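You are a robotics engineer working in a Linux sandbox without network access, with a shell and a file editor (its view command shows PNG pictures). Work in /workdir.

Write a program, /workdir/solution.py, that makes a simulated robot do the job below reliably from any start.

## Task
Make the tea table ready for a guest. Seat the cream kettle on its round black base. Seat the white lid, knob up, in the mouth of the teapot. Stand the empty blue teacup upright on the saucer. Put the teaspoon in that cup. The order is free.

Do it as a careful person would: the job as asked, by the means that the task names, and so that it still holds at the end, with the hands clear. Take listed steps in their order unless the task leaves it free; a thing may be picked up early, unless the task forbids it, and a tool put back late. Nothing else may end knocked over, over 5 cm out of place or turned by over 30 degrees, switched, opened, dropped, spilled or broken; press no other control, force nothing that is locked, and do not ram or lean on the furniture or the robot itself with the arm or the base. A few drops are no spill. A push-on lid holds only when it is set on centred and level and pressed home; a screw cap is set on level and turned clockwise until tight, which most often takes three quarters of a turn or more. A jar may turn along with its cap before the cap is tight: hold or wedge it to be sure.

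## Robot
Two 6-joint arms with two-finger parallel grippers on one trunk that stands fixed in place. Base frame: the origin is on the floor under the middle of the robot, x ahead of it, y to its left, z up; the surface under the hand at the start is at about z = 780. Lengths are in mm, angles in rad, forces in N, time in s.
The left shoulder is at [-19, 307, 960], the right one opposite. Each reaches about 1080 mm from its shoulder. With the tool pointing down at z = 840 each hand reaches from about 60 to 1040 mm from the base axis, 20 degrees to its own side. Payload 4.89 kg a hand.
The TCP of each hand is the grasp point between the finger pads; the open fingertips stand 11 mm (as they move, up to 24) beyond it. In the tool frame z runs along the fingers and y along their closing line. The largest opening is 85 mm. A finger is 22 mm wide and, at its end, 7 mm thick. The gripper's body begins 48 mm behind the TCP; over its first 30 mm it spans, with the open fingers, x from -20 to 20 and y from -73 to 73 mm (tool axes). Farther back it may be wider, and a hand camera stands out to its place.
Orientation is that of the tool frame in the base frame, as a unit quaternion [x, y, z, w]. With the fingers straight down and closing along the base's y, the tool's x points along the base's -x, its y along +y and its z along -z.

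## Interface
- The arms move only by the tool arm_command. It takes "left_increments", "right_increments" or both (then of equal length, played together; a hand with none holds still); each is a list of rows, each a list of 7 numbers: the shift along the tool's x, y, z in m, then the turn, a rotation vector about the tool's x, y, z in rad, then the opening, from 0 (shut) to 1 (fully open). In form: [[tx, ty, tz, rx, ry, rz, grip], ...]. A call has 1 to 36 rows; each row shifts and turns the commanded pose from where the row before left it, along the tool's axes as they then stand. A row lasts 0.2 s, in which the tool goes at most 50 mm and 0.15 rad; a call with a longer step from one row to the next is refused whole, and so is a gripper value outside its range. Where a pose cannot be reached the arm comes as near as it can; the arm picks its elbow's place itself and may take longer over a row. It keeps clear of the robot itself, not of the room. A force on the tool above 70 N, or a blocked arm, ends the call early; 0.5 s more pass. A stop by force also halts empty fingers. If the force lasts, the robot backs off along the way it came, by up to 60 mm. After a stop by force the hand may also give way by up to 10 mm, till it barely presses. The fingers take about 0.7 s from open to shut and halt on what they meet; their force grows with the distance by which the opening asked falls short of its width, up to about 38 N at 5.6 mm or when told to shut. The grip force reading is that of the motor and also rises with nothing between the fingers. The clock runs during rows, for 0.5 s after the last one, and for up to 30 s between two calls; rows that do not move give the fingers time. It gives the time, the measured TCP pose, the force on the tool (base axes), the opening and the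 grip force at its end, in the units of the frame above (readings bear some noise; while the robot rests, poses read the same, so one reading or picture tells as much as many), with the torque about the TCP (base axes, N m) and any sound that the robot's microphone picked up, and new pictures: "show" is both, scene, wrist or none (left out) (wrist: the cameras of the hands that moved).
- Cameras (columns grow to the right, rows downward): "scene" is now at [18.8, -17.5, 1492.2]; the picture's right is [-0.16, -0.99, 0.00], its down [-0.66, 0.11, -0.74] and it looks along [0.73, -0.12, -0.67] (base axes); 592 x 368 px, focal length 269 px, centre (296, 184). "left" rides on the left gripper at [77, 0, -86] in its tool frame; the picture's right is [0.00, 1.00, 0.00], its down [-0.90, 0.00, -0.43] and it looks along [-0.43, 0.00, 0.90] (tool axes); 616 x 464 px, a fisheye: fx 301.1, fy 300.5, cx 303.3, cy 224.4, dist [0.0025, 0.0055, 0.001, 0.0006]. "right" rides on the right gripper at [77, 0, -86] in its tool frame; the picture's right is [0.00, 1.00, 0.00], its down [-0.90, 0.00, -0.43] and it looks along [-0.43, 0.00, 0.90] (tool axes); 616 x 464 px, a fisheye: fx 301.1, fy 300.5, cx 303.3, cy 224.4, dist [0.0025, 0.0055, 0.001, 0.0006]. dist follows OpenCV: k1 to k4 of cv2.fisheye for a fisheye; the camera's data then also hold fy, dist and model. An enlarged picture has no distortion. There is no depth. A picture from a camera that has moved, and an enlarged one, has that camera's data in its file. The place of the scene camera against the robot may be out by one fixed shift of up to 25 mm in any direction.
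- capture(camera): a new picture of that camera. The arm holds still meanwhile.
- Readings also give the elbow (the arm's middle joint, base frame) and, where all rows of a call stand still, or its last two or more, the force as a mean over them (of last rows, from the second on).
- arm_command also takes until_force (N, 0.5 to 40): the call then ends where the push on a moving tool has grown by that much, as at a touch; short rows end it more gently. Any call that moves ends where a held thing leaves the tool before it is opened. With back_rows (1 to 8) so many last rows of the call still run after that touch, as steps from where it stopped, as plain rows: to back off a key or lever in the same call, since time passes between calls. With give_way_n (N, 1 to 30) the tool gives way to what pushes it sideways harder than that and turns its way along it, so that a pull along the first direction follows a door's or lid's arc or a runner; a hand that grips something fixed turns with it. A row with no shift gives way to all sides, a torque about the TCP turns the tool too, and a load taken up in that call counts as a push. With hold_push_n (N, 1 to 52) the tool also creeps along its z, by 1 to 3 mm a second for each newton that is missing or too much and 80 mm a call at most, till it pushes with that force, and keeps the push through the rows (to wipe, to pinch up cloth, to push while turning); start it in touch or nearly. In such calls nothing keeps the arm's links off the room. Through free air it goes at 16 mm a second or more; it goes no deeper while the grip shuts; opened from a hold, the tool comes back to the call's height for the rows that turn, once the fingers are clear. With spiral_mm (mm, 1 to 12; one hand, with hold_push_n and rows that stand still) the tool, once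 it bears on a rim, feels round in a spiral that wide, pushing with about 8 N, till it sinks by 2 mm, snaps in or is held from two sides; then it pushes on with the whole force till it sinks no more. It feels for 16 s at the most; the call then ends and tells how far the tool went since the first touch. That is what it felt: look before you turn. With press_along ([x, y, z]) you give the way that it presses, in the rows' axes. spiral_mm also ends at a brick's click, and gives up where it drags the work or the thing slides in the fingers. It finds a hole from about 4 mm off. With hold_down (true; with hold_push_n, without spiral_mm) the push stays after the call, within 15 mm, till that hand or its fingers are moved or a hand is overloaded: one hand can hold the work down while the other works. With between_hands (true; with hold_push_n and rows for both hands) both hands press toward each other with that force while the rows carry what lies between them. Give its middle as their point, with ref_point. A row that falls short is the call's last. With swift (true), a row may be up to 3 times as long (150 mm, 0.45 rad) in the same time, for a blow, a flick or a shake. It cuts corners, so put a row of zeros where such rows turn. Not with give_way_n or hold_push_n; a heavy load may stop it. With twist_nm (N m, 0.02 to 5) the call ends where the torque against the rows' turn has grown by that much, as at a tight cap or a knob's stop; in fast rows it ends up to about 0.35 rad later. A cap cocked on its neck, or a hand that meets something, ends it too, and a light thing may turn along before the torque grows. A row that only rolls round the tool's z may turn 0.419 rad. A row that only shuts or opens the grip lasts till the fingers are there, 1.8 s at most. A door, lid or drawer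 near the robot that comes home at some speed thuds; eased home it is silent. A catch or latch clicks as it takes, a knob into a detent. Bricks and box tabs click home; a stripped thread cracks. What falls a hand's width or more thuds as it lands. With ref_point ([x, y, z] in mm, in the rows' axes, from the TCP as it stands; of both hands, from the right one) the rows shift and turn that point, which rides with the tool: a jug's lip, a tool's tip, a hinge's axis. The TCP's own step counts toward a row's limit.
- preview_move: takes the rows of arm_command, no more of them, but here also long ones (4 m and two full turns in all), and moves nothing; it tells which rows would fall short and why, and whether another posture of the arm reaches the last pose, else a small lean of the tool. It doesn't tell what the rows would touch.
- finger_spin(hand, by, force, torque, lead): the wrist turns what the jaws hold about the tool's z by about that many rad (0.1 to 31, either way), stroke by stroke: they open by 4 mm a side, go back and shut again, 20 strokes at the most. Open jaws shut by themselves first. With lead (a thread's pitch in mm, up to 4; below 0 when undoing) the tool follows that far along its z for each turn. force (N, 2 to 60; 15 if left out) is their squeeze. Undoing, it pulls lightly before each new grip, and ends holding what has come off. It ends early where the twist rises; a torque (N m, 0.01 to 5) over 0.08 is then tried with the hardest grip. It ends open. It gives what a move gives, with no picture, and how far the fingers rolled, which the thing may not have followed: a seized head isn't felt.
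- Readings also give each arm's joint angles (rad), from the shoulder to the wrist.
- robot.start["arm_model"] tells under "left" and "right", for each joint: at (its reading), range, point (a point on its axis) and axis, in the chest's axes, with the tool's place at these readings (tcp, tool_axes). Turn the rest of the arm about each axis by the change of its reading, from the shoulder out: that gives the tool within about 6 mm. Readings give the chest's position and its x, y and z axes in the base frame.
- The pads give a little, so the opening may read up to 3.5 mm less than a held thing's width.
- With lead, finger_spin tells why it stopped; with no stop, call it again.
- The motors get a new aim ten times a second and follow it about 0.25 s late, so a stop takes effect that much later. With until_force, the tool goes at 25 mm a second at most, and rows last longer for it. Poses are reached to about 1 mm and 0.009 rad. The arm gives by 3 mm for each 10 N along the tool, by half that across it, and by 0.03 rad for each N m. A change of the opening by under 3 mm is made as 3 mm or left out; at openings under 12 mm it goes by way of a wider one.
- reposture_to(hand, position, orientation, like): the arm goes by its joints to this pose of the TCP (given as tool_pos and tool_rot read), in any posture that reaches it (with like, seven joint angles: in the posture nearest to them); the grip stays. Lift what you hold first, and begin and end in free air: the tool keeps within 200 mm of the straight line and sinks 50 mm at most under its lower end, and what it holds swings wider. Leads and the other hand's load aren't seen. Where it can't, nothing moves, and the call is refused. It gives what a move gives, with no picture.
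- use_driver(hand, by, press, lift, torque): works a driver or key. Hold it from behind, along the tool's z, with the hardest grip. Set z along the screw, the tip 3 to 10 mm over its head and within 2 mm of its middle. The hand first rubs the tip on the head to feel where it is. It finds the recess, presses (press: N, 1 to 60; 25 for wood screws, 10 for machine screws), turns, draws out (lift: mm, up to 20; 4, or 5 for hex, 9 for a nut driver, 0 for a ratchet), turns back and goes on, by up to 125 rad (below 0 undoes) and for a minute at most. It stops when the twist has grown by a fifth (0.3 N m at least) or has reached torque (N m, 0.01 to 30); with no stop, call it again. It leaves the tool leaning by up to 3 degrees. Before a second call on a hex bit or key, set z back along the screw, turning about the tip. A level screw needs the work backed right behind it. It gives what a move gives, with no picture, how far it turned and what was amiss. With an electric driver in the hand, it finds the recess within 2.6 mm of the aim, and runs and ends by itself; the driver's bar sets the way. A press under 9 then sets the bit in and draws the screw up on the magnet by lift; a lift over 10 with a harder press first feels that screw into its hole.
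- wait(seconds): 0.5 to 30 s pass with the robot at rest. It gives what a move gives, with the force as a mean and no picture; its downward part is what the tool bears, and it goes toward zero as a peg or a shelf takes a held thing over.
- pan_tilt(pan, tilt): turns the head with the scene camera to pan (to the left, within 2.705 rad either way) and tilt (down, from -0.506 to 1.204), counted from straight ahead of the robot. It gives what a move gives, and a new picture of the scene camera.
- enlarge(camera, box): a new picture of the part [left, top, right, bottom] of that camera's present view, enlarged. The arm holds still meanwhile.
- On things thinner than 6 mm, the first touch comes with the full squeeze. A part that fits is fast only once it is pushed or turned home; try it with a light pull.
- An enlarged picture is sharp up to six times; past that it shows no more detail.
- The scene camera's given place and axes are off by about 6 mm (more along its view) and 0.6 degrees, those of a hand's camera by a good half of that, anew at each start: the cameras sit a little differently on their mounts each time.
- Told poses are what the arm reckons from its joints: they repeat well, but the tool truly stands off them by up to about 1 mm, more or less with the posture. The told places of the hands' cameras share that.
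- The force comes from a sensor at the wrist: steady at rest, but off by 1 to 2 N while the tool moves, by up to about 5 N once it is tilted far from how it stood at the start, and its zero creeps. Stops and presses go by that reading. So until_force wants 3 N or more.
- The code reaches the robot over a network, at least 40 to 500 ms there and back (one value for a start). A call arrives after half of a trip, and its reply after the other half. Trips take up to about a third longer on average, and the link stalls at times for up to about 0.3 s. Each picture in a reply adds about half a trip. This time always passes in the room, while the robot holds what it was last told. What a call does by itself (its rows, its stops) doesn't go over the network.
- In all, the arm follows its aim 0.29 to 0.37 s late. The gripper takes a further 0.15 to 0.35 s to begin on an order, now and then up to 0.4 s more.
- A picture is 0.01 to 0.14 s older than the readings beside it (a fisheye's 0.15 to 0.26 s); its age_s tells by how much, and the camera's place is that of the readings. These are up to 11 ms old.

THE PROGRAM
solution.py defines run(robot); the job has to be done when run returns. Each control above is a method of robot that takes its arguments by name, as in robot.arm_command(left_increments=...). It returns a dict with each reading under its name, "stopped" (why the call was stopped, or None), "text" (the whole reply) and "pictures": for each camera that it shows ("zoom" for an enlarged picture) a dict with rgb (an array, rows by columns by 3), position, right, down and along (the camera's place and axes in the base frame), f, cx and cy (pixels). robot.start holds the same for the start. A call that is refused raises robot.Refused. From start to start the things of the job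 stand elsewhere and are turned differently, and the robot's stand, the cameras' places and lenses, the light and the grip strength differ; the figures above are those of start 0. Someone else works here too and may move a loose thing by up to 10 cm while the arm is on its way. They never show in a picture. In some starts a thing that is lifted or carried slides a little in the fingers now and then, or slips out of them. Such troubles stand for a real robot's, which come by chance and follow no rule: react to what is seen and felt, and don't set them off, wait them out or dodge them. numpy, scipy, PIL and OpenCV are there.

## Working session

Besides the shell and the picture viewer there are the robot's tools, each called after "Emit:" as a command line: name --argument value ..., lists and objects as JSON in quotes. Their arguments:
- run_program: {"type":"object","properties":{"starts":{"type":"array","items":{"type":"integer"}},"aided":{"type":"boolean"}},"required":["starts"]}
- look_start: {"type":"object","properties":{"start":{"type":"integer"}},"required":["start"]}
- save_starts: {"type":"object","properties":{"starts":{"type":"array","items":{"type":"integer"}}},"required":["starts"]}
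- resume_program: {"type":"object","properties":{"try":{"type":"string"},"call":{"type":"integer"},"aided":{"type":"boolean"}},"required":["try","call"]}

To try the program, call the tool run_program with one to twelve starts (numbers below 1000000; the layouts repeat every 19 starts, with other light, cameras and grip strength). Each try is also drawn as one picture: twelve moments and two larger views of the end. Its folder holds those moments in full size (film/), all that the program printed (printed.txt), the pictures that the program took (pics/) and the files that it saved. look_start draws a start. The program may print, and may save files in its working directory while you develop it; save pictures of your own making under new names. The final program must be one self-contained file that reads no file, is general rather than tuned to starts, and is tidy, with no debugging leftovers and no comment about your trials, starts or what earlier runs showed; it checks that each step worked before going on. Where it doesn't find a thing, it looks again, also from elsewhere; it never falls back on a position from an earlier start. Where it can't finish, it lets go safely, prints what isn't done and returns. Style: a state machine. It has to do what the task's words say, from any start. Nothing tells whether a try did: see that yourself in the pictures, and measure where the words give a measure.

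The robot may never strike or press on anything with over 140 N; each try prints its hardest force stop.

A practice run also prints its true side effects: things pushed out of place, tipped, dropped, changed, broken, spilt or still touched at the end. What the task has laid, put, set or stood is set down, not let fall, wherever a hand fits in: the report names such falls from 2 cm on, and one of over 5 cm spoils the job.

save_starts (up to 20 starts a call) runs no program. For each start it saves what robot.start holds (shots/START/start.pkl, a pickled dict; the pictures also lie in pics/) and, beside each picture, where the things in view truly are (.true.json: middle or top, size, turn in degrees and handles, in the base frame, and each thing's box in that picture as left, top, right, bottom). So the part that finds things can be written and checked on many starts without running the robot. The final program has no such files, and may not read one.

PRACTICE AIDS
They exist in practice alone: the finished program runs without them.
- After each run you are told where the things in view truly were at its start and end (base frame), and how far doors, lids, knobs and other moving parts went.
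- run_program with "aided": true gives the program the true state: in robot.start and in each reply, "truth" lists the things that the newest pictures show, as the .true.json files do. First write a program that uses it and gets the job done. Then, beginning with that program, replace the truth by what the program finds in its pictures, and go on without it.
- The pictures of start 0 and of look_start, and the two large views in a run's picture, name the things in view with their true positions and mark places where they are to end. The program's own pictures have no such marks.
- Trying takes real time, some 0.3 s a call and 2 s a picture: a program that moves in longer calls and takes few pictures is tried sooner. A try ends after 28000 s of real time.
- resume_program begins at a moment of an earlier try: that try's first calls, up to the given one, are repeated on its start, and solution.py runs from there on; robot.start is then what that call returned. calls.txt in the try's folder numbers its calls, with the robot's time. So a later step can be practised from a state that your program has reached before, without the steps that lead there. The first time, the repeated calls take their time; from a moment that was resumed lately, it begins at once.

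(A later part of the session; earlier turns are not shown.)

```bash
cd /workdir; tail -n +11 runs/013_start3/log.txt
```

```text
CHOOSE  #22 t=33
LOOK cup #22 t=33
     find saucer 0.73 [ 530.7 -233.8] z0.0 yaw0 tilt0.0  TRUE [ 530. -233.] z0 yaw78 tilt0
     find cup 0.96 [ 663.6 -351.6] z0.0 yaw25 tilt0.0  TRUE [ 663.9 -351.4] z0 yaw26 tilt0
APPROACH cup #28 t=45
     #29 opening 26: w 26.3 ff 0 F [-0.4 -0.1 -0.5]->[-0.4 -0.3 -0.6] tool [ 708.3 -341.8 1087.6]
     fit cup 0.96 [ 663.6 -351.9] z0.0 yaw25 tilt0.0 d[ 0.  -0.3  0. ]  TRUE [ 663.9 -351.4] z0 yaw26 tilt0
GRASP cup #32 t=50
     #37 opening 0: w 6.3 ff 32 F [ 0.4 -1.  -0.1]->[ 0.7 -1.5  1.6] tool [ 656.4 -310.9  901.6]
     fit cup 0.95 [ 663.7 -351. ] z21.3 yaw25 tilt0.6 d[ 0.9  0.4 -2.1]  TRUE [ 661.7 -349. ] z22 yaw24 tilt1
CARRY cup #40 t=61
ALIGN cup #41 t=63
     fit cup 0.96 [ 529.9 -231.4] z36.3 yaw30 tilt1.2 d[-1.9  2.5  1.4]  TRUE [ 530.2 -232. ] z36 yaw29 tilt1
     fit saucer 0.93 [ 530.3 -233.7] z0.0 yaw0 tilt0.0 d[-0.3  0.   0. ]  TRUE [ 530. -233.] z0 yaw78 tilt0
SET_DOWN cup #43 t=64
     #47 stopped: stopped in row 12 (right hand): the force on the tool changed by as much as was asked; the
RELEASE cup #47 t=71
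     #48 opening 26: w 25.9 ff 0 F [-0.7 -0.1  0.6]->[-0.5 -0.3  0.1] tool [ 521.6 -195.1  905.8]
CHECK cup #49 t=75
     fit cup 0.97 [ 530.8 -234.5] z5.4 yaw28 tilt0.6 d[-0.3 -0.5  0.8]  TRUE [ 530.1 -233.8] z5 yaw28 tilt0
cup 0.9731543624161074 0.13949653565679632
CHOOSE cup #52 t=78
LOOK lid #52 t=78
     find teapot 0.70 [ 953.1 -154.8] z0.0 yaw154 tilt0.0  TRUE [ 953.3 -154.7] z0 yaw154 tilt0
     find lid 0.96 [ 809.1 -267.7] z0.0 yaw0 tilt0.0  TRUE [ 809. -267.] z0 yaw-120 tilt0
APPROACH lid #58 t=85
     #59 opening 44: w 44.0 ff 0 F [ 0.2 -0.3 -0.3]->[ 0.2 -0.4 -0.5] tool [ 850.7 -258.7 1053.2]
     fit lid 0.97 [ 809.1 -267.7] z0.0 yaw0 tilt0.0 d[0. 0. 0.]  TRUE [ 809. -267.] z0 yaw-120 tilt0
GRASP lid #62 t=90
     #66 opening 0: w 20.0 ff 33 F [ 0.7 -1.   1.8]->[ 1.5 -0.9  4.2] tool [ 803.5 -267.4  891.3]
     fit lid 0.99 [ 807.8 -267.8] z24.5 yaw-0 tilt0.7 d[-0.9 -0.4 -0.8]  TRUE [ 808. -267.] z24 yaw-120 tilt0
CARRY lid #69 t=100
ALIGN lid #70 t=103
     fit lid 0.94 [ 953.5 -155.4] z133.0 yaw4 tilt0.5 d[-0.3 -0.1 -0.3]  TRUE [ 954. -155.] z133 yaw-116 tilt0
     fit teapot 0.70 [ 952.3 -155.1] z0.0 yaw154 tilt0.0 d[-0.8 -0.3  0. ]  TRUE [ 953.3 -154.7] z0 yaw154 tilt0
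SET_DOWN lid #72 t=104
     #74 stopped: stopped in row 13 (right hand): the force on the tool changed by as much as was asked; the
RELEASE lid #74 t=109
     #75 opening 44: w 44.4 ff 0 F [ 0.7 -1.3  3.2]->[ 0.7 -1.2  2.5] tool [ 947.7 -155.1 1000.6]
CHECK lid #76 t=113
     fit lid 0.91 [ 955.2 -154.5] z109.0 yaw4 tilt1.4 d[1.9 0.3 0. ]  TRUE [ 954. -154.] z109 yaw-116 tilt0
lid 0.9072164948453608 0.6426172014150708
CHOOSE lid #79 t=115
LOOK kettle #79 t=115
     find base 0.87 [1137.1 -368.2] z0.0 yaw0 tilt0.0  TRUE [1137. -368.] z0 yaw53 tilt0
     find kettle 0.64 [ 919.5 -503.9] z0.0 yaw-157 tilt0.0  TRUE [ 917.8 -503.2] z0 yaw-156 tilt0
APPROACH kettle #85 t=123
     #86 opening 51: w 51.4 ff 0 F [ 0.1 -0.9  0.8]->[ 0.2 -1.   0.8] tool [ 808.2 -495.9 1293.3]
     fit kettle 0.86 [ 920.  -502.5] z0.0 yaw-156 tilt0.0 d[0.5 1.4 0. ]  TRUE [ 917.8 -503.2] z0 yaw-156 tilt0
GRASP kettle #91 t=136
     #94 opening 0: w 22.9 ff 23 F [ 2.1 -3.9  4.9]->[ 1.7 -4.9  5.3] tool [ 836.4 -539.   995.2]
     fit kettle 0.79 [ 925.9 -500.5] z35.5 yaw-157 tilt1.7 d[ 4.7  2.1 -0.7]  TRUE [ 916.8 -503.2] z30 yaw-156 tilt1
CARRY kettle #97 t=146
ALIGN kettle #98 t=151
     fit kettle 0.82 [1135.2 -365.9] z39.4 yaw-180 tilt0.3 d[ 0.9  0.1 -0.1]  TRUE [1128.5 -366.5] z31 yaw-179 tilt3
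     fit base 0.00 [1137.1 -368.2] z0.0 yaw0 tilt0.0 d[0. 0. 0.]  TRUE [1137. -368.] z0 yaw53 tilt0
SET_DOWN kettle #100 t=152
     #104 stopped: stopped in row 11 (right hand): the force on the tool changed by as much as was asked; the
RELEASE kettle #104 t=158
     #105 opening 51: w 51.4 ff 0 F [ 1.5 -4.2 -6.2]->[ 1.2 -4.7  4.6] tool [1044.9 -369.4 1016.6]
CHECK kettle #106 t=164
     fit kettle 0.89 [1131.8 -369.7] z17.1 yaw-176 tilt0.3 d[-6.5 -2.3 -1.6]  TRUE [1132.4 -369.8] z16 yaw-176 tilt0
kettle 0.8941798941798942 1.3773117497274532
CHOOSE kettle #111 t=175
LOOK spoon #111 t=175
     find cup 0.97 [ 530.6 -234. ] z5.4 yaw28 tilt0.0  TRUE [ 530.1 -233.8] z5 yaw28 tilt0
     find spoon 0.95 [ 746.4 -112.9] z0.0 yaw147 tilt0.0  TRUE [ 746.3 -112.1] z0 yaw147 tilt0
APPROACH spoon #117 t=182
     #118 opening 30: w 30.3 ff 0 F [ 0.1 -0.5 -0.1]->[ 0.3 -0.6 -0.1] tool [ 726.9  -73.4 1083.9]
     fit spoon 0.95 [ 747.7 -112.7] z0.0 yaw147 tilt0.0 d[1.3 0.3 0. ]  TRUE [ 746.3 -112.1] z0 yaw147 tilt0
GRASP spoon #121 t=190
     #126 opening 0: w 8.5 ff 32 F [ 0.2 -0.2  0.4]->[ 0.  -0.3  0.1] tool [682.5 -71.  866.1]
     fit spoon 0.83 [ 746.  -111.5] z23.6 yaw147 tilt0.4 d[-1.8  1.7 -1.1]  TRUE [ 746.3 -112.1] z24 yaw147 tilt0
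CARRY spoon #129 t=200
ALIGN spoon #130 t=204
     fit spoon 0.81 [ 527.2 -232.5] z90.1 yaw147 tilt38.3 d[ 2.2 -1.7  2.1]  TRUE [ 538.8 -240.8] z74 yaw146 tilt39
     fit cup 0.85 [ 531.4 -233.3] z5.4 yaw28 tilt0.0 d[0.8 0.7 0. ]  TRUE [ 530.1 -233.8] z5 yaw28 tilt0
SET_DOWN spoon #132 t=205
     #134 stopped: stopped in row 14 (right hand): the force on the tool changed by as much as was asked; the
RELEASE spoon #134 t=211
     #135 opening 30: w 30.0 ff 0 F [ 1.7  0.2 -1.8]->[ 1.8  0.2 -2.3] tool [ 488.2 -206.3  925.7]
CHECK spoon #136 t=215
     fit spoon 0.91 [ 527.8 -230.4] z20.6 yaw147 tilt40.1 d[ 2.1 -1.7  1.9]  TRUE [ 543.7 -239.4] z3 yaw148 tilt43
spoon 0.9102564102564102 0.05579474791173292
CHOOSE spoon #139 t=220
FINISH spoon #139 t=220
```

View /workdir/runs/013_start3/film.png

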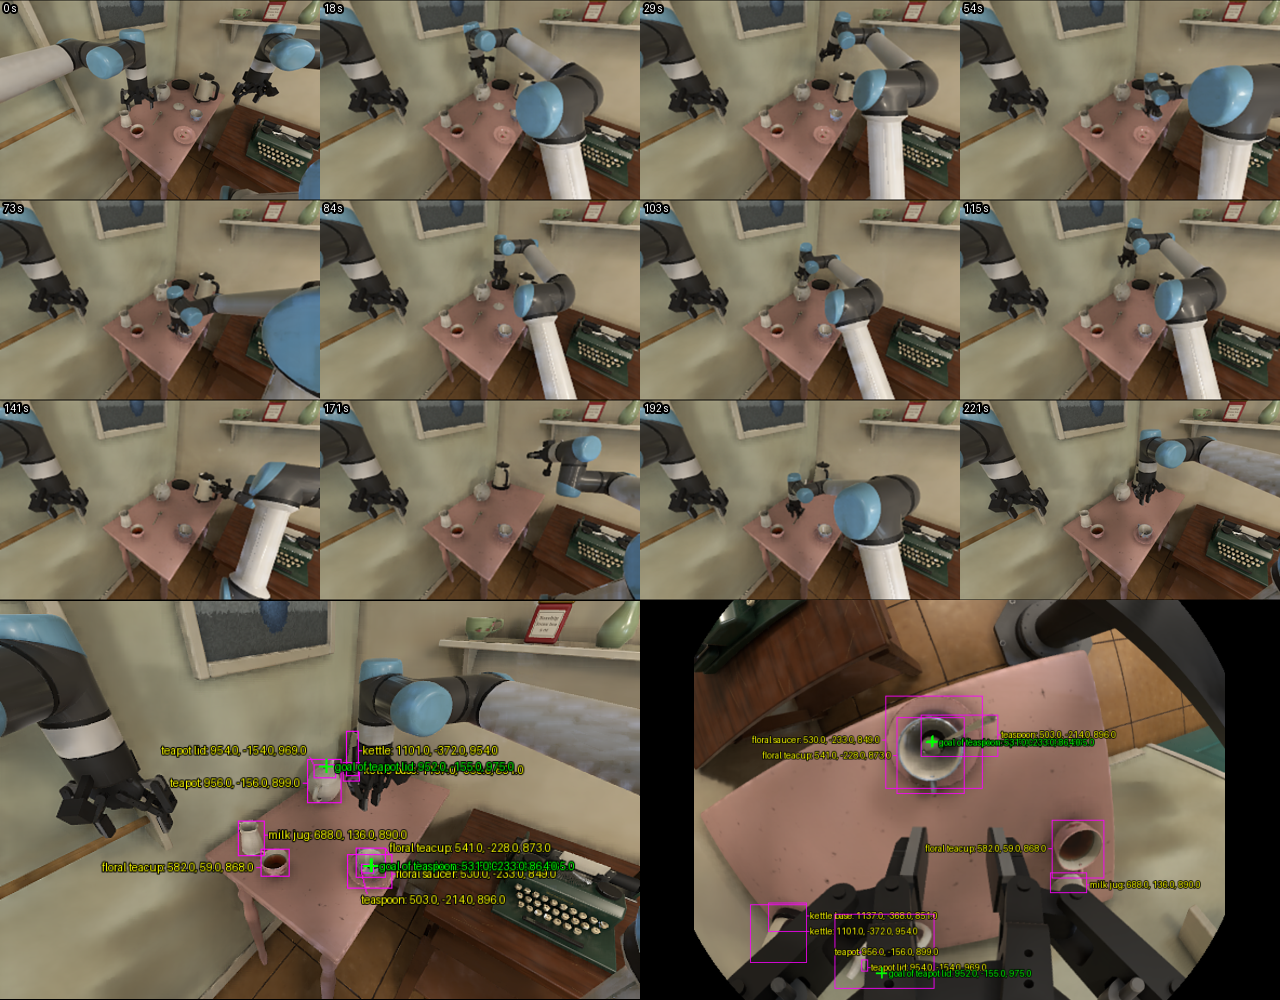

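```bash
cd /workdir && wc -l parts/*.py && cat parts/10_head.py parts/20_picture.py
```

```text
  146 parts/10_head.py
  160 parts/20_picture.py
   60 parts/30_calib.py
  139 parts/40_shapes.py
  119 parts/45_find.py
  304 parts/50_arm.py
  195 parts/60_jobs.py
  210 parts/70_machine.py
 1333 total
"""Make the tea table ready: cup on saucer, spoon in cup, lid in teapot, kettle on base.

One arm does the work, the one nearer to the table. Its camera is calibrated on the specks of
the table top; things are found by their known shapes and colours. A state machine then takes
each job through look, grasp, carry, set down and check. Lengths are in mm, angles in rad.
"""
from dataclasses import dataclass
from enum import Enum
from itertools import product

import cv2
import numpy as np
from scipy.ndimage import gaussian_filter1d, maximum_filter1d
from scipy.optimize import least_squares
from scipy.spatial.transform import Rotation, Slerp

UP = np.array([0.0, 0.0, 1.0])

TABLE_Z = 840.0
TABLE_SIZE = np.array([890.0, 530.0])

FULL_OPENING = 85.0
CAMERA_AT = np.array([77.0, 0.0, -86.0])
CAMERA_ALONG = np.array([-0.4323, 0.0, 0.9018])


class Trouble(Exception):
    """A step did not work out as it should."""


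# ---------------------------------------------------------------- geometry

def unit(v):
    v = np.asarray(v, float)
    return v / (np.linalg.norm(v, axis=-1, keepdims=True) + 1e-12)


def length(v):
    return np.linalg.norm(v, axis=-1)


def dot(a, b):
    return (a * b).sum(-1)


def wrap(angle):
    return (angle + np.pi) % (2 * np.pi) - np.pi


def heading(angle):
    return np.stack([np.cos(angle), np.sin(angle), np.zeros_like(angle, float)], -1)


def bearing(v):
    return np.arctan2(v[..., 1], v[..., 0])


def turn(rotation_vector):
    return Rotation.from_rotvec(rotation_vector).as_matrix()


def turn_vector(matrix):
    return Rotation.from_matrix(matrix).as_rotvec()


def pose(position, rotation=np.eye(3)):
    matrix = np.eye(4)
    matrix[:3, :3], matrix[:3, 3] = rotation, position
    return matrix


def standing(x, y, height=0.0, yaw=0.0):
    """The pose of an upright thing whose foot is at that height over the table."""
    return pose([x, y, TABLE_Z + height], turn(yaw * UP))


def shifted(start, shift):
    return pose(start[:3, 3] + shift, start[:3, :3])


def drawn_back(tool, distance):
    return shifted(tool, -distance * tool[:3, 2])


def apply(matrix, points):
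    return np.asarray(points, float) @ matrix[:3, :3].T + matrix[:3, 3]


def placed(poses, points):
    """The points, or spheres (x, y, z, radius), as they lie at each of the poses."""
    moved = np.tile(np.asarray(points, float), (len(poses), 1, 1))
    moved[..., :3] = points[:, :3] @ poses[:, :3, :3].transpose(0, 2, 1) + poses[:, None, :3, 3]
    return moved


def yaw_of(matrix):
    return bearing(matrix[:3, 0])


def tilt_of(matrix):
    return np.arccos(np.clip(matrix[2, 2], -1, 1))


def gap(a, b):
    """The level distance between two poses."""
    return length(a[:2, 3] - b[:2, 3])


def tool_axes(azimuth, lean=0.0, roll=0.0):
    """Fingers leaning from straight down toward the azimuth; without roll the camera trails."""
    z = heading(azimuth) * np.sin(lean) - UP * np.cos(lean)
    y = heading(azimuth + np.pi / 2)
    return np.column_stack([np.cross(y, z), y, z]) @ turn(roll * UP)


def line(*corners, spacing=12.0):
    """Poses along straight lines from corner to corner."""
    path = [corners[0][None]]
    for a, b in zip(corners, corners[1:]):
        swing = turn_vector(a[:3, :3].T @ b[:3, :3])
        count = 1 + int(max(length(b[:3, 3] - a[:3, 3]), 250 * length(swing)) / spacing)
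        share = np.linspace(0, 1, count + 1)[1:, None]
        leg = np.tile(np.eye(4), (count, 1, 1))
        leg[:, :3, :3] = a[:3, :3] @ turn(share * swing)
        leg[:, :3, 3] = a[:3, 3] + share * (b[:3, 3] - a[:3, 3])
        path.append(leg)
    return np.concatenate(path)


def ring(radius, height, count, phase=0.0):
    return heading(phase + np.arange(count) * 2 * np.pi / count) * radius + height * UP


def trace(corners, spacing):
    """Evenly spaced points along a line through the corners."""
    corners = np.asarray(corners, float)
    way = np.r_[0, np.cumsum(length(np.diff(corners, axis=0)))]
    at = np.linspace(0, way[-1], 1 + int(np.ceil(way[-1] / spacing)))
    return np.stack([np.interp(at, way, column) for column in corners.T], -1)


def fingertip(opening):
    """How far the fingertips stand beyond the TCP at this opening."""
    return np.sqrt(57.0 ** 2 - (opening / 2 - 6) ** 2) - 33


# ---------------------------------------------------------------- pictures

class Picture:
    """A picture with its camera. Colours are held as log(red/green), log(blue/green), log(green)."""

    def __init__(self, data, tool=None, opening=FULL_OPENING):
        self.data, self.tool, self.opening = data, tool, opening
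        self.size = np.array(data["rgb"].shape[1::-1])
        log = np.log(cv2.GaussianBlur(data["rgb"].astype(np.float32), (0, 0), 0.8) + 4)
        self.colour = np.dstack([log[..., 0] - log[..., 1], log[..., 2] - log[..., 1], log[..., 1]])
        self.table_colour = np.array([0.27, -0.13, 4.8], np.float32)
        self.screens = np.zeros((0, 4))
        self.layers = {}
        self.correct(np.zeros(6))

    def correct(self, error):
        """Place the camera as told, plus a shift and a turn along its own axes."""
        told = np.column_stack([self.data[axis] for axis in ("right", "down", "along")])
        self.position = self.data["position"] + told @ error[:3]
        self.axes = told @ turn(error[3:])

    def project(self, points):
        local = (points - self.position) @ self.axes
        side, depth = local[..., :2], local[..., 2:]
        if self.data.get("model") == "fisheye":
            flat = unit(side) * np.arctan2(length(side)[..., None], depth)
        else:
            flat = side / np.maximum(depth, 1e-3)
        return flat * self.data["f"] + (self.data["cx"], self.data["cy"])

    def rays(self, pixels):
        """The rays of these pixels of an undistorted picture."""
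        side = (pixels - np.array([self.data["cx"], self.data["cy"]])) / self.data["f"]
        return unit(side @ self.axes[:, :2].T + self.axes[:, 2])

    def on_level(self, pixels, z):
        rays = self.rays(pixels)
        return self.position + rays * ((z - self.position[2]) / rays[..., 2:])

    def read(self, layer, pixels):
        count = pixels.size // 2
        grid = np.resize((pixels - 0.5).astype(np.float32), (count // 1000 + 1, 1000, 2))
        values = cv2.remap(layer, grid, None, cv2.INTER_LINEAR, borderMode=cv2.BORDER_REPLICATE)
        return values.reshape(-1, *layer.shape[2:])[:count].reshape(pixels.shape[:-1] + layer.shape[2:])

    def shows(self, points):
        """Which points lie in the picture, hidden neither by the fingers nor by what they hold."""
        pixels = self.project(points)
        seen = (pixels > 6).all(-1) & (pixels < self.size - 6).all(-1)
        if self.tool is not None:
            eye, local = (apply(np.linalg.inv(self.tool), p) for p in (self.position, points))
            rays = local - eye
            for x, reach in ((13.0, fingertip(self.opening) + 3), (-11.0, fingertip(self.opening) + 3),
                             (22.0, -12.0)):
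                share = (x - eye[0]) / np.minimum(rays[..., 0], -1e-6)
                y, z = eye[1] + share * rays[..., 1], eye[2] + share * rays[..., 2]
                seen &= (share > 1) | (z > reach) | ((np.abs(y) < self.opening / 2 - 3) & (z > -28))
        rays = points - self.position
        for *centre, radius in self.screens:
            share = np.clip(rays @ (centre - self.position) / dot(rays, rays), 0, 1)
            seen &= length(self.position + share[..., None] * rays - centre) > radius
        return seen

    def pinkness(self):
        """Per pixel, from 0 to 1: could this be the table top, in whatever light?"""
        red, blue, bright = np.moveaxis(self.colour, -1, 0)
        return (ramp(red, 0.1, 0.17) * ramp(red, 0.48, 0.4) * ramp(red + blue, -0.02, 0.06)
                * ramp(blue, -0.3, -0.23) * ramp(bright, 3.7, 4.0))

    def balance(self, table):
        """Take the table's colour in this picture as the measure for all other colours."""
        points = table.grid(10.0).reshape(-1, 3)
        pixels = self.project(points[self.shows(points)])
        if len(pixels):
            pink = self.read(self.colour, pixels)[self.read(self.pinkness(), pixels) > 0.5]
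            if len(pink) > 15:
                self.table_colour = np.median(pink, axis=0)

    def layer(self, colour):
        """Per pixel, from 0 to 1: how well it has this colour, and whether the room shows there."""
        if not self.layers:
            red, blue, bright = np.moveaxis(self.colour - self.table_colour, -1, 0)
            grey, slope = ramp(red, -0.06, -0.12), np.hypot(*np.gradient(bright + blue))
            layers = {
                "table": ramp(np.abs(red), 0.11, 0.06) * ramp(bright, -1.1, -0.8),
                "grey": grey,
                "pale": grey * ramp(bright, -0.6, -0.1),
                "shade": grey * ramp(bright, 0.0, -0.5),
                "dark": ramp(bright, -0.5, -0.85) * ramp(red, 0.15, 0.05),
                "light": ramp(bright, -0.85, -0.5),
                "tea": ramp(red, 0.12, 0.25) * ramp(bright, -0.4, -0.8),
                "blue": spread_out(ramp(blue - red, 0.24, 0.32) * ramp(blue, 0.03, 0.08), 3),
                "flower": spread_out(ramp(np.abs(red), 0.12, 0.25), 6),
                "edge": spread_out(ramp(slope, 0.015, 0.04), 2)}
            pixels = level_grid((0, 0), self.size, 8, 0).transpose(1, 0, 2)[..., :2] + 4
            free = self.shows(self.position + 1000 * self.rays(pixels)).astype(np.float32)
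            free = cv2.resize(free, None, fx=8, fy=8)[:self.size[1], :self.size[0]]
            self.layers = {name: np.dstack([layer * free, free]).astype(np.float32) for name, layer in layers.items()}
        return self.layers[colour]


def spread_out(layer, pixels):
    return cv2.blur(cv2.dilate(layer, np.ones((2 * pixels - 1,) * 2)), (pixels + 1,) * 2)


def ramp(value, zero, one):
    return np.clip((value - zero) / (one - zero), 0, 1)


def level_grid(low, high, spacing, z):
    x, y = np.meshgrid(np.arange(low[0], high[0], spacing), np.arange(low[1], high[1], spacing),
                       indexing="ij")
    return np.stack([x, y, np.full_like(x, z, float)], -1)


class Table:
    """The table top; its frame lies in its middle, x along the long side."""

    def __init__(self, x, y, yaw):
        self.pose = standing(x, y, yaw=yaw)
        self.inverse = np.linalg.inv(self.pose)

    def grid(self, spacing, margin=0.0):
        half = TABLE_SIZE / 2 + margin
        return apply(self.pose, level_grid(-half, half, spacing, 0.0))

    def inset(self, points):
        """How far the points lie inside the table's outline."""
        return (TABLE_SIZE / 2 - np.abs(apply(self.inverse, points)[..., :2])).min(-1)


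def find_table(pictures):
    """The rectangle of the table's size that is pink inside and not pink around it."""
    pinkness = [picture.pinkness() for picture in pictures]

    def search(x, y, yaws, reach, spacing):
        best = (-np.inf, None)
        inner = np.round(TABLE_SIZE / spacing / 2).astype(int) * 2 + 1
        outer = inner + 2 * int(60 / spacing)
        for yaw in yaws:
            points = Table(x, y, yaw).grid(spacing, reach + 60)
            vote, weight = 0, 1e-6
            for picture, pink in zip(pictures, pinkness):
                trust = picture.shows(points) * (0.1 if picture.tool is None else 1.0)
                vote = vote + trust * (picture.read(pink, picture.project(points)) - 0.3)
                weight = weight + trust
            vote = vote / np.maximum(weight, 0.25)
            inside, around = (cv2.boxFilter(vote, -1, tuple(size[::-1].tolist()), normalize=False,
                                            borderType=cv2.BORDER_CONSTANT) for size in (inner, outer))
            score = (2 * inside - around) / inner.prod()
            at = np.unravel_index(score.argmax(), score.shape)
            best = max(best, (score[at], (*points[at][:2], yaw)), key=lambda entry: entry[0])
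        return best

    _, (x, y, yaw) = search(700, 0, np.radians(np.arange(-90, 90, 5)), 800, 20.0)
    _, (x, y, yaw) = search(x, y, yaw + np.radians(np.arange(-6, 7, 1.5)), 60, 8.0)
    score, place = search(x, y, yaw + np.radians(np.arange(-1, 1.1, 0.5)), 20, 5.0)
    return Table(*place) if score > 0.08 else None
```

```bash
cd /workdir && cat parts/30_calib.py parts/40_shapes.py
```

```text
# ---------------------------------------------------------------- camera calibration

def match_specks(pictures, table):
    """Specks of the table top found in two pictures: (picture, pixel, other picture, pixel) each."""
    spacing, patch, reach = 0.8, 11, 22
    points = table.grid(spacing)
    inside = table.inset(points) > 15
    maps = []
    for picture in pictures:
        pixels = picture.project(points)
        pink = (picture.read(picture.pinkness(), pixels) > 0.5).astype(np.uint8)
        bare = cv2.morphologyEx(pink, cv2.MORPH_CLOSE, np.ones((9, 9))) * (inside & picture.shows(points))
        bare = cv2.erode(bare, np.ones((2 * patch + 5,) * 2))
        bright = cv2.GaussianBlur(picture.read(picture.colour[..., 2].copy(), pixels), (0, 0), 1.0)
        maps.append((bright - cv2.GaussianBlur(bright, (0, 0), 5.0), bare))

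    def summit(before, top, after):
        return 0.5 * (before - after) / (before - 2 * top + after)

    matches, wide = [], patch + reach
    for i, (detail, bare) in enumerate(maps):
        specks = cv2.goodFeaturesToTrack(detail, 70, 0.01, 15, mask=bare, blockSize=7)
        for column, row in ([] if specks is None else specks.reshape(-1, 2).astype(int)):
            if min(row, column, len(detail) - 1 - row, detail.shape[1] - 1 - column) < wide:
                continue
            speck = detail[row - patch:row + patch + 1, column - patch:column + patch + 1]
            for j in range(i + 1, len(maps)):
                if not maps[j][1][row, column]:
                    continue
                window = maps[j][0][row - wide:row + wide + 1, column - wide:column + wide + 1]
                fit = cv2.matchTemplate(window, speck, cv2.TM_CCOEFF_NORMED)
                r, c = np.unravel_index(fit.argmax(), fit.shape)
                if fit[r, c] > 0.75 and 0 < min(r, c) and max(r, c) < 2 * reach:
                    step = (r - reach + summit(*fit[r - 1:r + 2, c]), c - reach + summit(*fit[r, c - 1:c + 2]))
                    there = points[row, column] + table.pose[:3, :2] @ step * spacing
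                    matches.append((i, *pictures[i].project(points[row, column]), j, *pictures[j].project(there)))
    return np.array(matches).reshape(-1, 6)


def calibrate(pictures, table):
    """The shift and turn of a hand camera on its mount that make its pictures agree, or None."""
    matches = match_specks(pictures, table)
    if len(matches) < 40:
        return None
    spread = np.array([4, 4, 4, 0.006, 0.006, 0.006])

    def misfit(error):
        places = np.zeros((2, len(matches), 3))
        for index, picture in enumerate(pictures):
            picture.correct(error * spread)
            for side, seen in enumerate((matches[:, :3], matches[:, 3:])):
                own = seen[:, 0] == index
                places[side, own] = picture.on_level(seen[own, 1:], TABLE_Z)
        return np.r_[(places[0] - places[1])[:, :2].ravel(), 0.5 * error]

    error = least_squares(misfit, np.zeros(6), loss="soft_l1", f_scale=0.7).x
    error = least_squares(misfit, error, loss="cauchy", f_scale=0.5).x
    return error * spread if np.median(np.abs(misfit(error))) < 0.8 else None


# ---------------------------------------------------------------- the things and their shapes

def flat(corners, yaw=0.0):
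    """Points given as (radius, height) in an upright plane through the axis."""
    radius, height = np.asarray(corners, float).T
    return radius[:, None] * heading(yaw) + height[:, None] * UP


def rings(corners, count):
    return np.concatenate([ring(radius, height, count, i) for i, (radius, height) in enumerate(corners)])


def mirrored(half):
    return np.r_[half, (np.array(half) * [1, -1, 1])[::-1]]


class Shape:
    """A round body with tubes on it. Its frame stands in the middle of its foot, x toward its handle.

    profile: (radius, height) from foot to top. hollow: radius and floor of the space inside.
    rims: circles that show as edges from all sides. tubes: (centre line, radius).
    bulges: further spheres that take up room. patches and marks: (colour, points) that tell
    where it stands and how it is turned.
    """

    def __init__(self, name, patches, marks=(), profile=(), hollow=(0, 999), rims=(), tubes=(), bulges=()):
        self.name, self.patches, self.marks, self.hollow, self.rims = name, patches, marks, hollow, rims
        self.profile = np.array(profile, float).reshape(-1, 2)
        self.tubes = [(trace(corners, 4.0), radius) for corners, radius in tubes]
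        self.extras = np.array([(*centre, max(radius, 3.0)) for corners, radius in tubes
                                for centre in trace(corners, 1.5 * max(radius, 8.0))] + list(bulges)).reshape(-1, 4)
        skin = [(*centre, 4.0) for radius, height in (trace(profile, 14.0) if profile else ())
                for centre in ring(max(radius - 4, 0), max(height, 4), 1 + int(radius / 2))]
        self.balls = np.r_[self.extras, np.reshape(skin, (-1, 4))]
        self.middle = (self.balls[:, :3].min(0) + self.balls[:, :3].max(0)) / 2
        self.size = (length(self.balls[:, :3] - self.middle) + self.balls[:, 3]).max()

    def cylinders(self, place):
        """Upright cylinders (x, y, radius, low, high) that enclose it."""
        found = [(x, y, radius, z - radius, z + radius) for x, y, z, radius in placed(place[None], self.extras)[0]]
        for (r0, z0), (r1, z1) in zip(self.profile, self.profile[1:]):
            x, y, z = apply(place, (z0 + z1) / 2 * UP)
            half = abs(z1 - z0) / 2 + max(r0, r1) * np.sin(tilt_of(place))
            found.append((x, y, max(r0, r1), z - half, z + half))
        return np.array(found)

    def hides(self, eye, points):
        """Which points the round body hides from the eye."""
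        radius, height = self.profile.T

        def depth(p):
            r, z = length(p[..., :2]), p[..., 2]
            outside_hollow = np.maximum(r - self.hollow[0], self.hollow[1] - z)
            return np.minimum(np.interp(z, height, radius, -9, -9) - r, outside_hollow)

        way = points + np.geomspace(1.5, 2.5 * radius.max(), 30)[:, None, None] * unit(eye - points)
        return (depth(way) > 0.5).any(0)

    def contour(self, eye):
        """The points that the eye sees as edges, each with the direction across its edge."""
        found = []

        def add(centres, tangents, radius=0.0):
            across = unit(np.cross(tangents, eye - centres))
            found.extend(np.c_[centres + radius * way * across, way * across] for way in (1, -1)[:1 + (radius > 0)])

        def circle(radius, height):
            points = ring(radius, height, 20 + int(radius))
            return points, np.cross(UP, points), unit(points * [1, 1, 0])

        for centres, radius in self.tubes:
            add(centres, np.gradient(centres, axis=0), radius)
        for rim in self.rims:
            add(*circle(*rim)[:2])
        if not len(self.profile):
            return np.hsplit(np.concatenate(found), 2)
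        faces = np.r_[[(0, -1)], unit(np.diff(self.profile, axis=0) @ [[0, -1], [1, 0]]), [(0, 1)]]
        for corner, below, above in zip(self.profile, faces, faces[1:]):
            points, tangents, out = circle(*corner)
            turning = np.prod([dot(out * face[0] + UP * face[1], eye - points) for face in (below, above)], 0) < 0
            if tuple(corner) not in self.rims:
                add(points[turning], tangents[turning])
        for low, high, (out, up) in zip(self.profile, self.profile[1:], faces[1:]):
            cosine = (low[0] - up * (eye[2] - low[1]) / (out + 1e-9)) / (length(eye[:2]) + 1e-9)
            for way in (-1, 1) if abs(cosine) < 1 else ():
                side = flat(trace([low, high], 4.0)[1:], bearing(eye) + way * np.arccos(cosine))
                add(side, flat([high - low], bearing(side[0])))
        found = np.concatenate(found)
        return np.hsplit(found[~self.hides(eye, found[:, :3])], 2)


CUP_FORM = dict(
    profile=[(21.8, 0), (24, 8), (36.7, 21.8), (40.9, 47), (41.7, 55.5)], hollow=(38.5, 20),
    rims=[(41.7, 55.5), (38.8, 55.5)])
CUP = Shape(
    "cup", **CUP_FORM, tubes=[(flat([(43, 48), (53, 52), (61, 48), (63, 38), (55, 26), (40, 20)]), 3.6)],
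    patches=[("blue", rings([(40, 55)], 20)), ("grey", rings([(12, 55), (28, 55)], 8))],
    marks=[("grey", flat([(49, 51), (53, 52), (57, 50), (61, 48), (63, 42)]))])
FULL_CUP = Shape(
    "full cup", **CUP_FORM, bulges=[(0, 0, 5, 52)],
    patches=[("tea", rings([(5, 40), (15, 40)], 6)), ("grey", rings([(35, 52)], 12))])
SAUCER = Shape(
    "saucer", profile=[(40, 0), (68, 15.5)], hollow=(66, 4), rims=[(68, 15.5), (39.4, 5.2)],
    patches=[("table", rings([(53, 12)], 12)), ("edge", rings([(68, 15.5)], 24)), ("flower", rings([(18, 5)], 8))])
SPOON = Shape(
    "spoon", tubes=[(mirrored([(118, 0, 2.5), (115, 4.4, 2.5), (103, 4.5, 2), (88, 4.2, 3.5), (68, 3.1, 7.8),
                               (48, 2, 12.2), (33, 1.6, 12.6), (24, 3.2, 10.8), (18, 8.9, 9.5), (10, 12.6, 10),
                               (0, 13.9, 10), (-10, 11.5, 10.2), (-18, 7, 10.8), (-22, 0, 10.8)]), 0.0)],
    bulges=[(0, 0, 8, 8)],
    patches=[("grey", rings([(3, 9), (9, 9)], 5)), ("table", rings([(30, 5)], 12))],
    marks=[("grey", flat(trace([(68, 8), (88, 3.5), (112, 2)], 6))),
           ("table", mirrored(trace([(40, 13, 4), (115, 15, 2)], 15)))])
LID = Shape(
    "lid", profile=[(36, 0), (36, 7), (42.8, 8.4), (42.8, 10.5), (27, 18), (6, 24.8), (5, 29), (9.7, 33.5),
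                    (9.2, 38.4), (6.9, 40.4)],
    patches=[("pale", rings([(15, 21), (35, 14)], 10)), ("table", rings([(54, 8)], 16))])
TEAPOT = Shape(
    "teapot", profile=[(44.6, 0), (53, 11.6), (67.7, 41), (70.8, 57), (69.4, 73.5), (61.6, 99.5), (55.7, 107),
                       (42.6, 111.5), (41.5, 117.5)], hollow=(39.5, 90), rims=[(39.1, 117), (39.1, 111)],
    tubes=[(flat([(72, 93), (90, 95), (107, 88), (118, 72), (112, 54), (90, 39), (70, 30)]), 8.0),
           (flat([(-90, 66), (-107, 96), (-121, 115)]), 8.0)],
    patches=[("pale", rings([(50, 109), (45, 112)], 10)), ("shade", rings([(10, 117), (26, 117)], 6)),
             ("table", rings([(100, 10)], 16))],
    marks=[("pale", flat([(80, 95), (92, 95), (104, 90), (114, 79), (118, 68), (-100, 85), (-115, 107)])),
           ("table", mirrored([(100, 25, 90), (115, 25, 75), (140, 0, 75)]))])
BASE = Shape(
    "base", profile=[(89.8, 2), (89.8, 23)], hollow=(79, 19), rims=[(89.8, 23)],
    patches=[("dark", rings([(30, 20), (60, 20), (82, 22)], 10)), ("table", rings([(104, 12)], 16))])
KETTLE = Shape(
    "kettle", profile=[(78, 2), (78.5, 16), (69.4, 109.5), (60, 197), (30, 206)], rims=[(78.5, 16), (60, 197)],
    tubes=[(flat([(68, 178), (96, 180.5), (111, 175), (120, 163), (122.5, 150), (126, 72), (123, 57.5),
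                  (112, 46), (84, 38)]), 11.0)],
    bulges=[(-14, 0, 218, 14), (-62, 0, 188, 16), (64, 0, 200, 8), (49, -81, 20, 12), (58, -97, 20, 18)],
    patches=[("dark", rings([(15, 206), (45, 202)], 8)), ("pale", rings([(68, 130), (75, 60)], 12))],
    marks=[("dark", flat(trace([(80, 180), (111, 175), (122.5, 150), (126, 72)], 15))),
           ("light", mirrored(trace([(85, 24, 180), (120, 24, 165), (126, 24, 80)], 25)))])
SHAPES = (KETTLE, BASE, TEAPOT, CUP, FULL_CUP, LID, SAUCER, SPOON)
```

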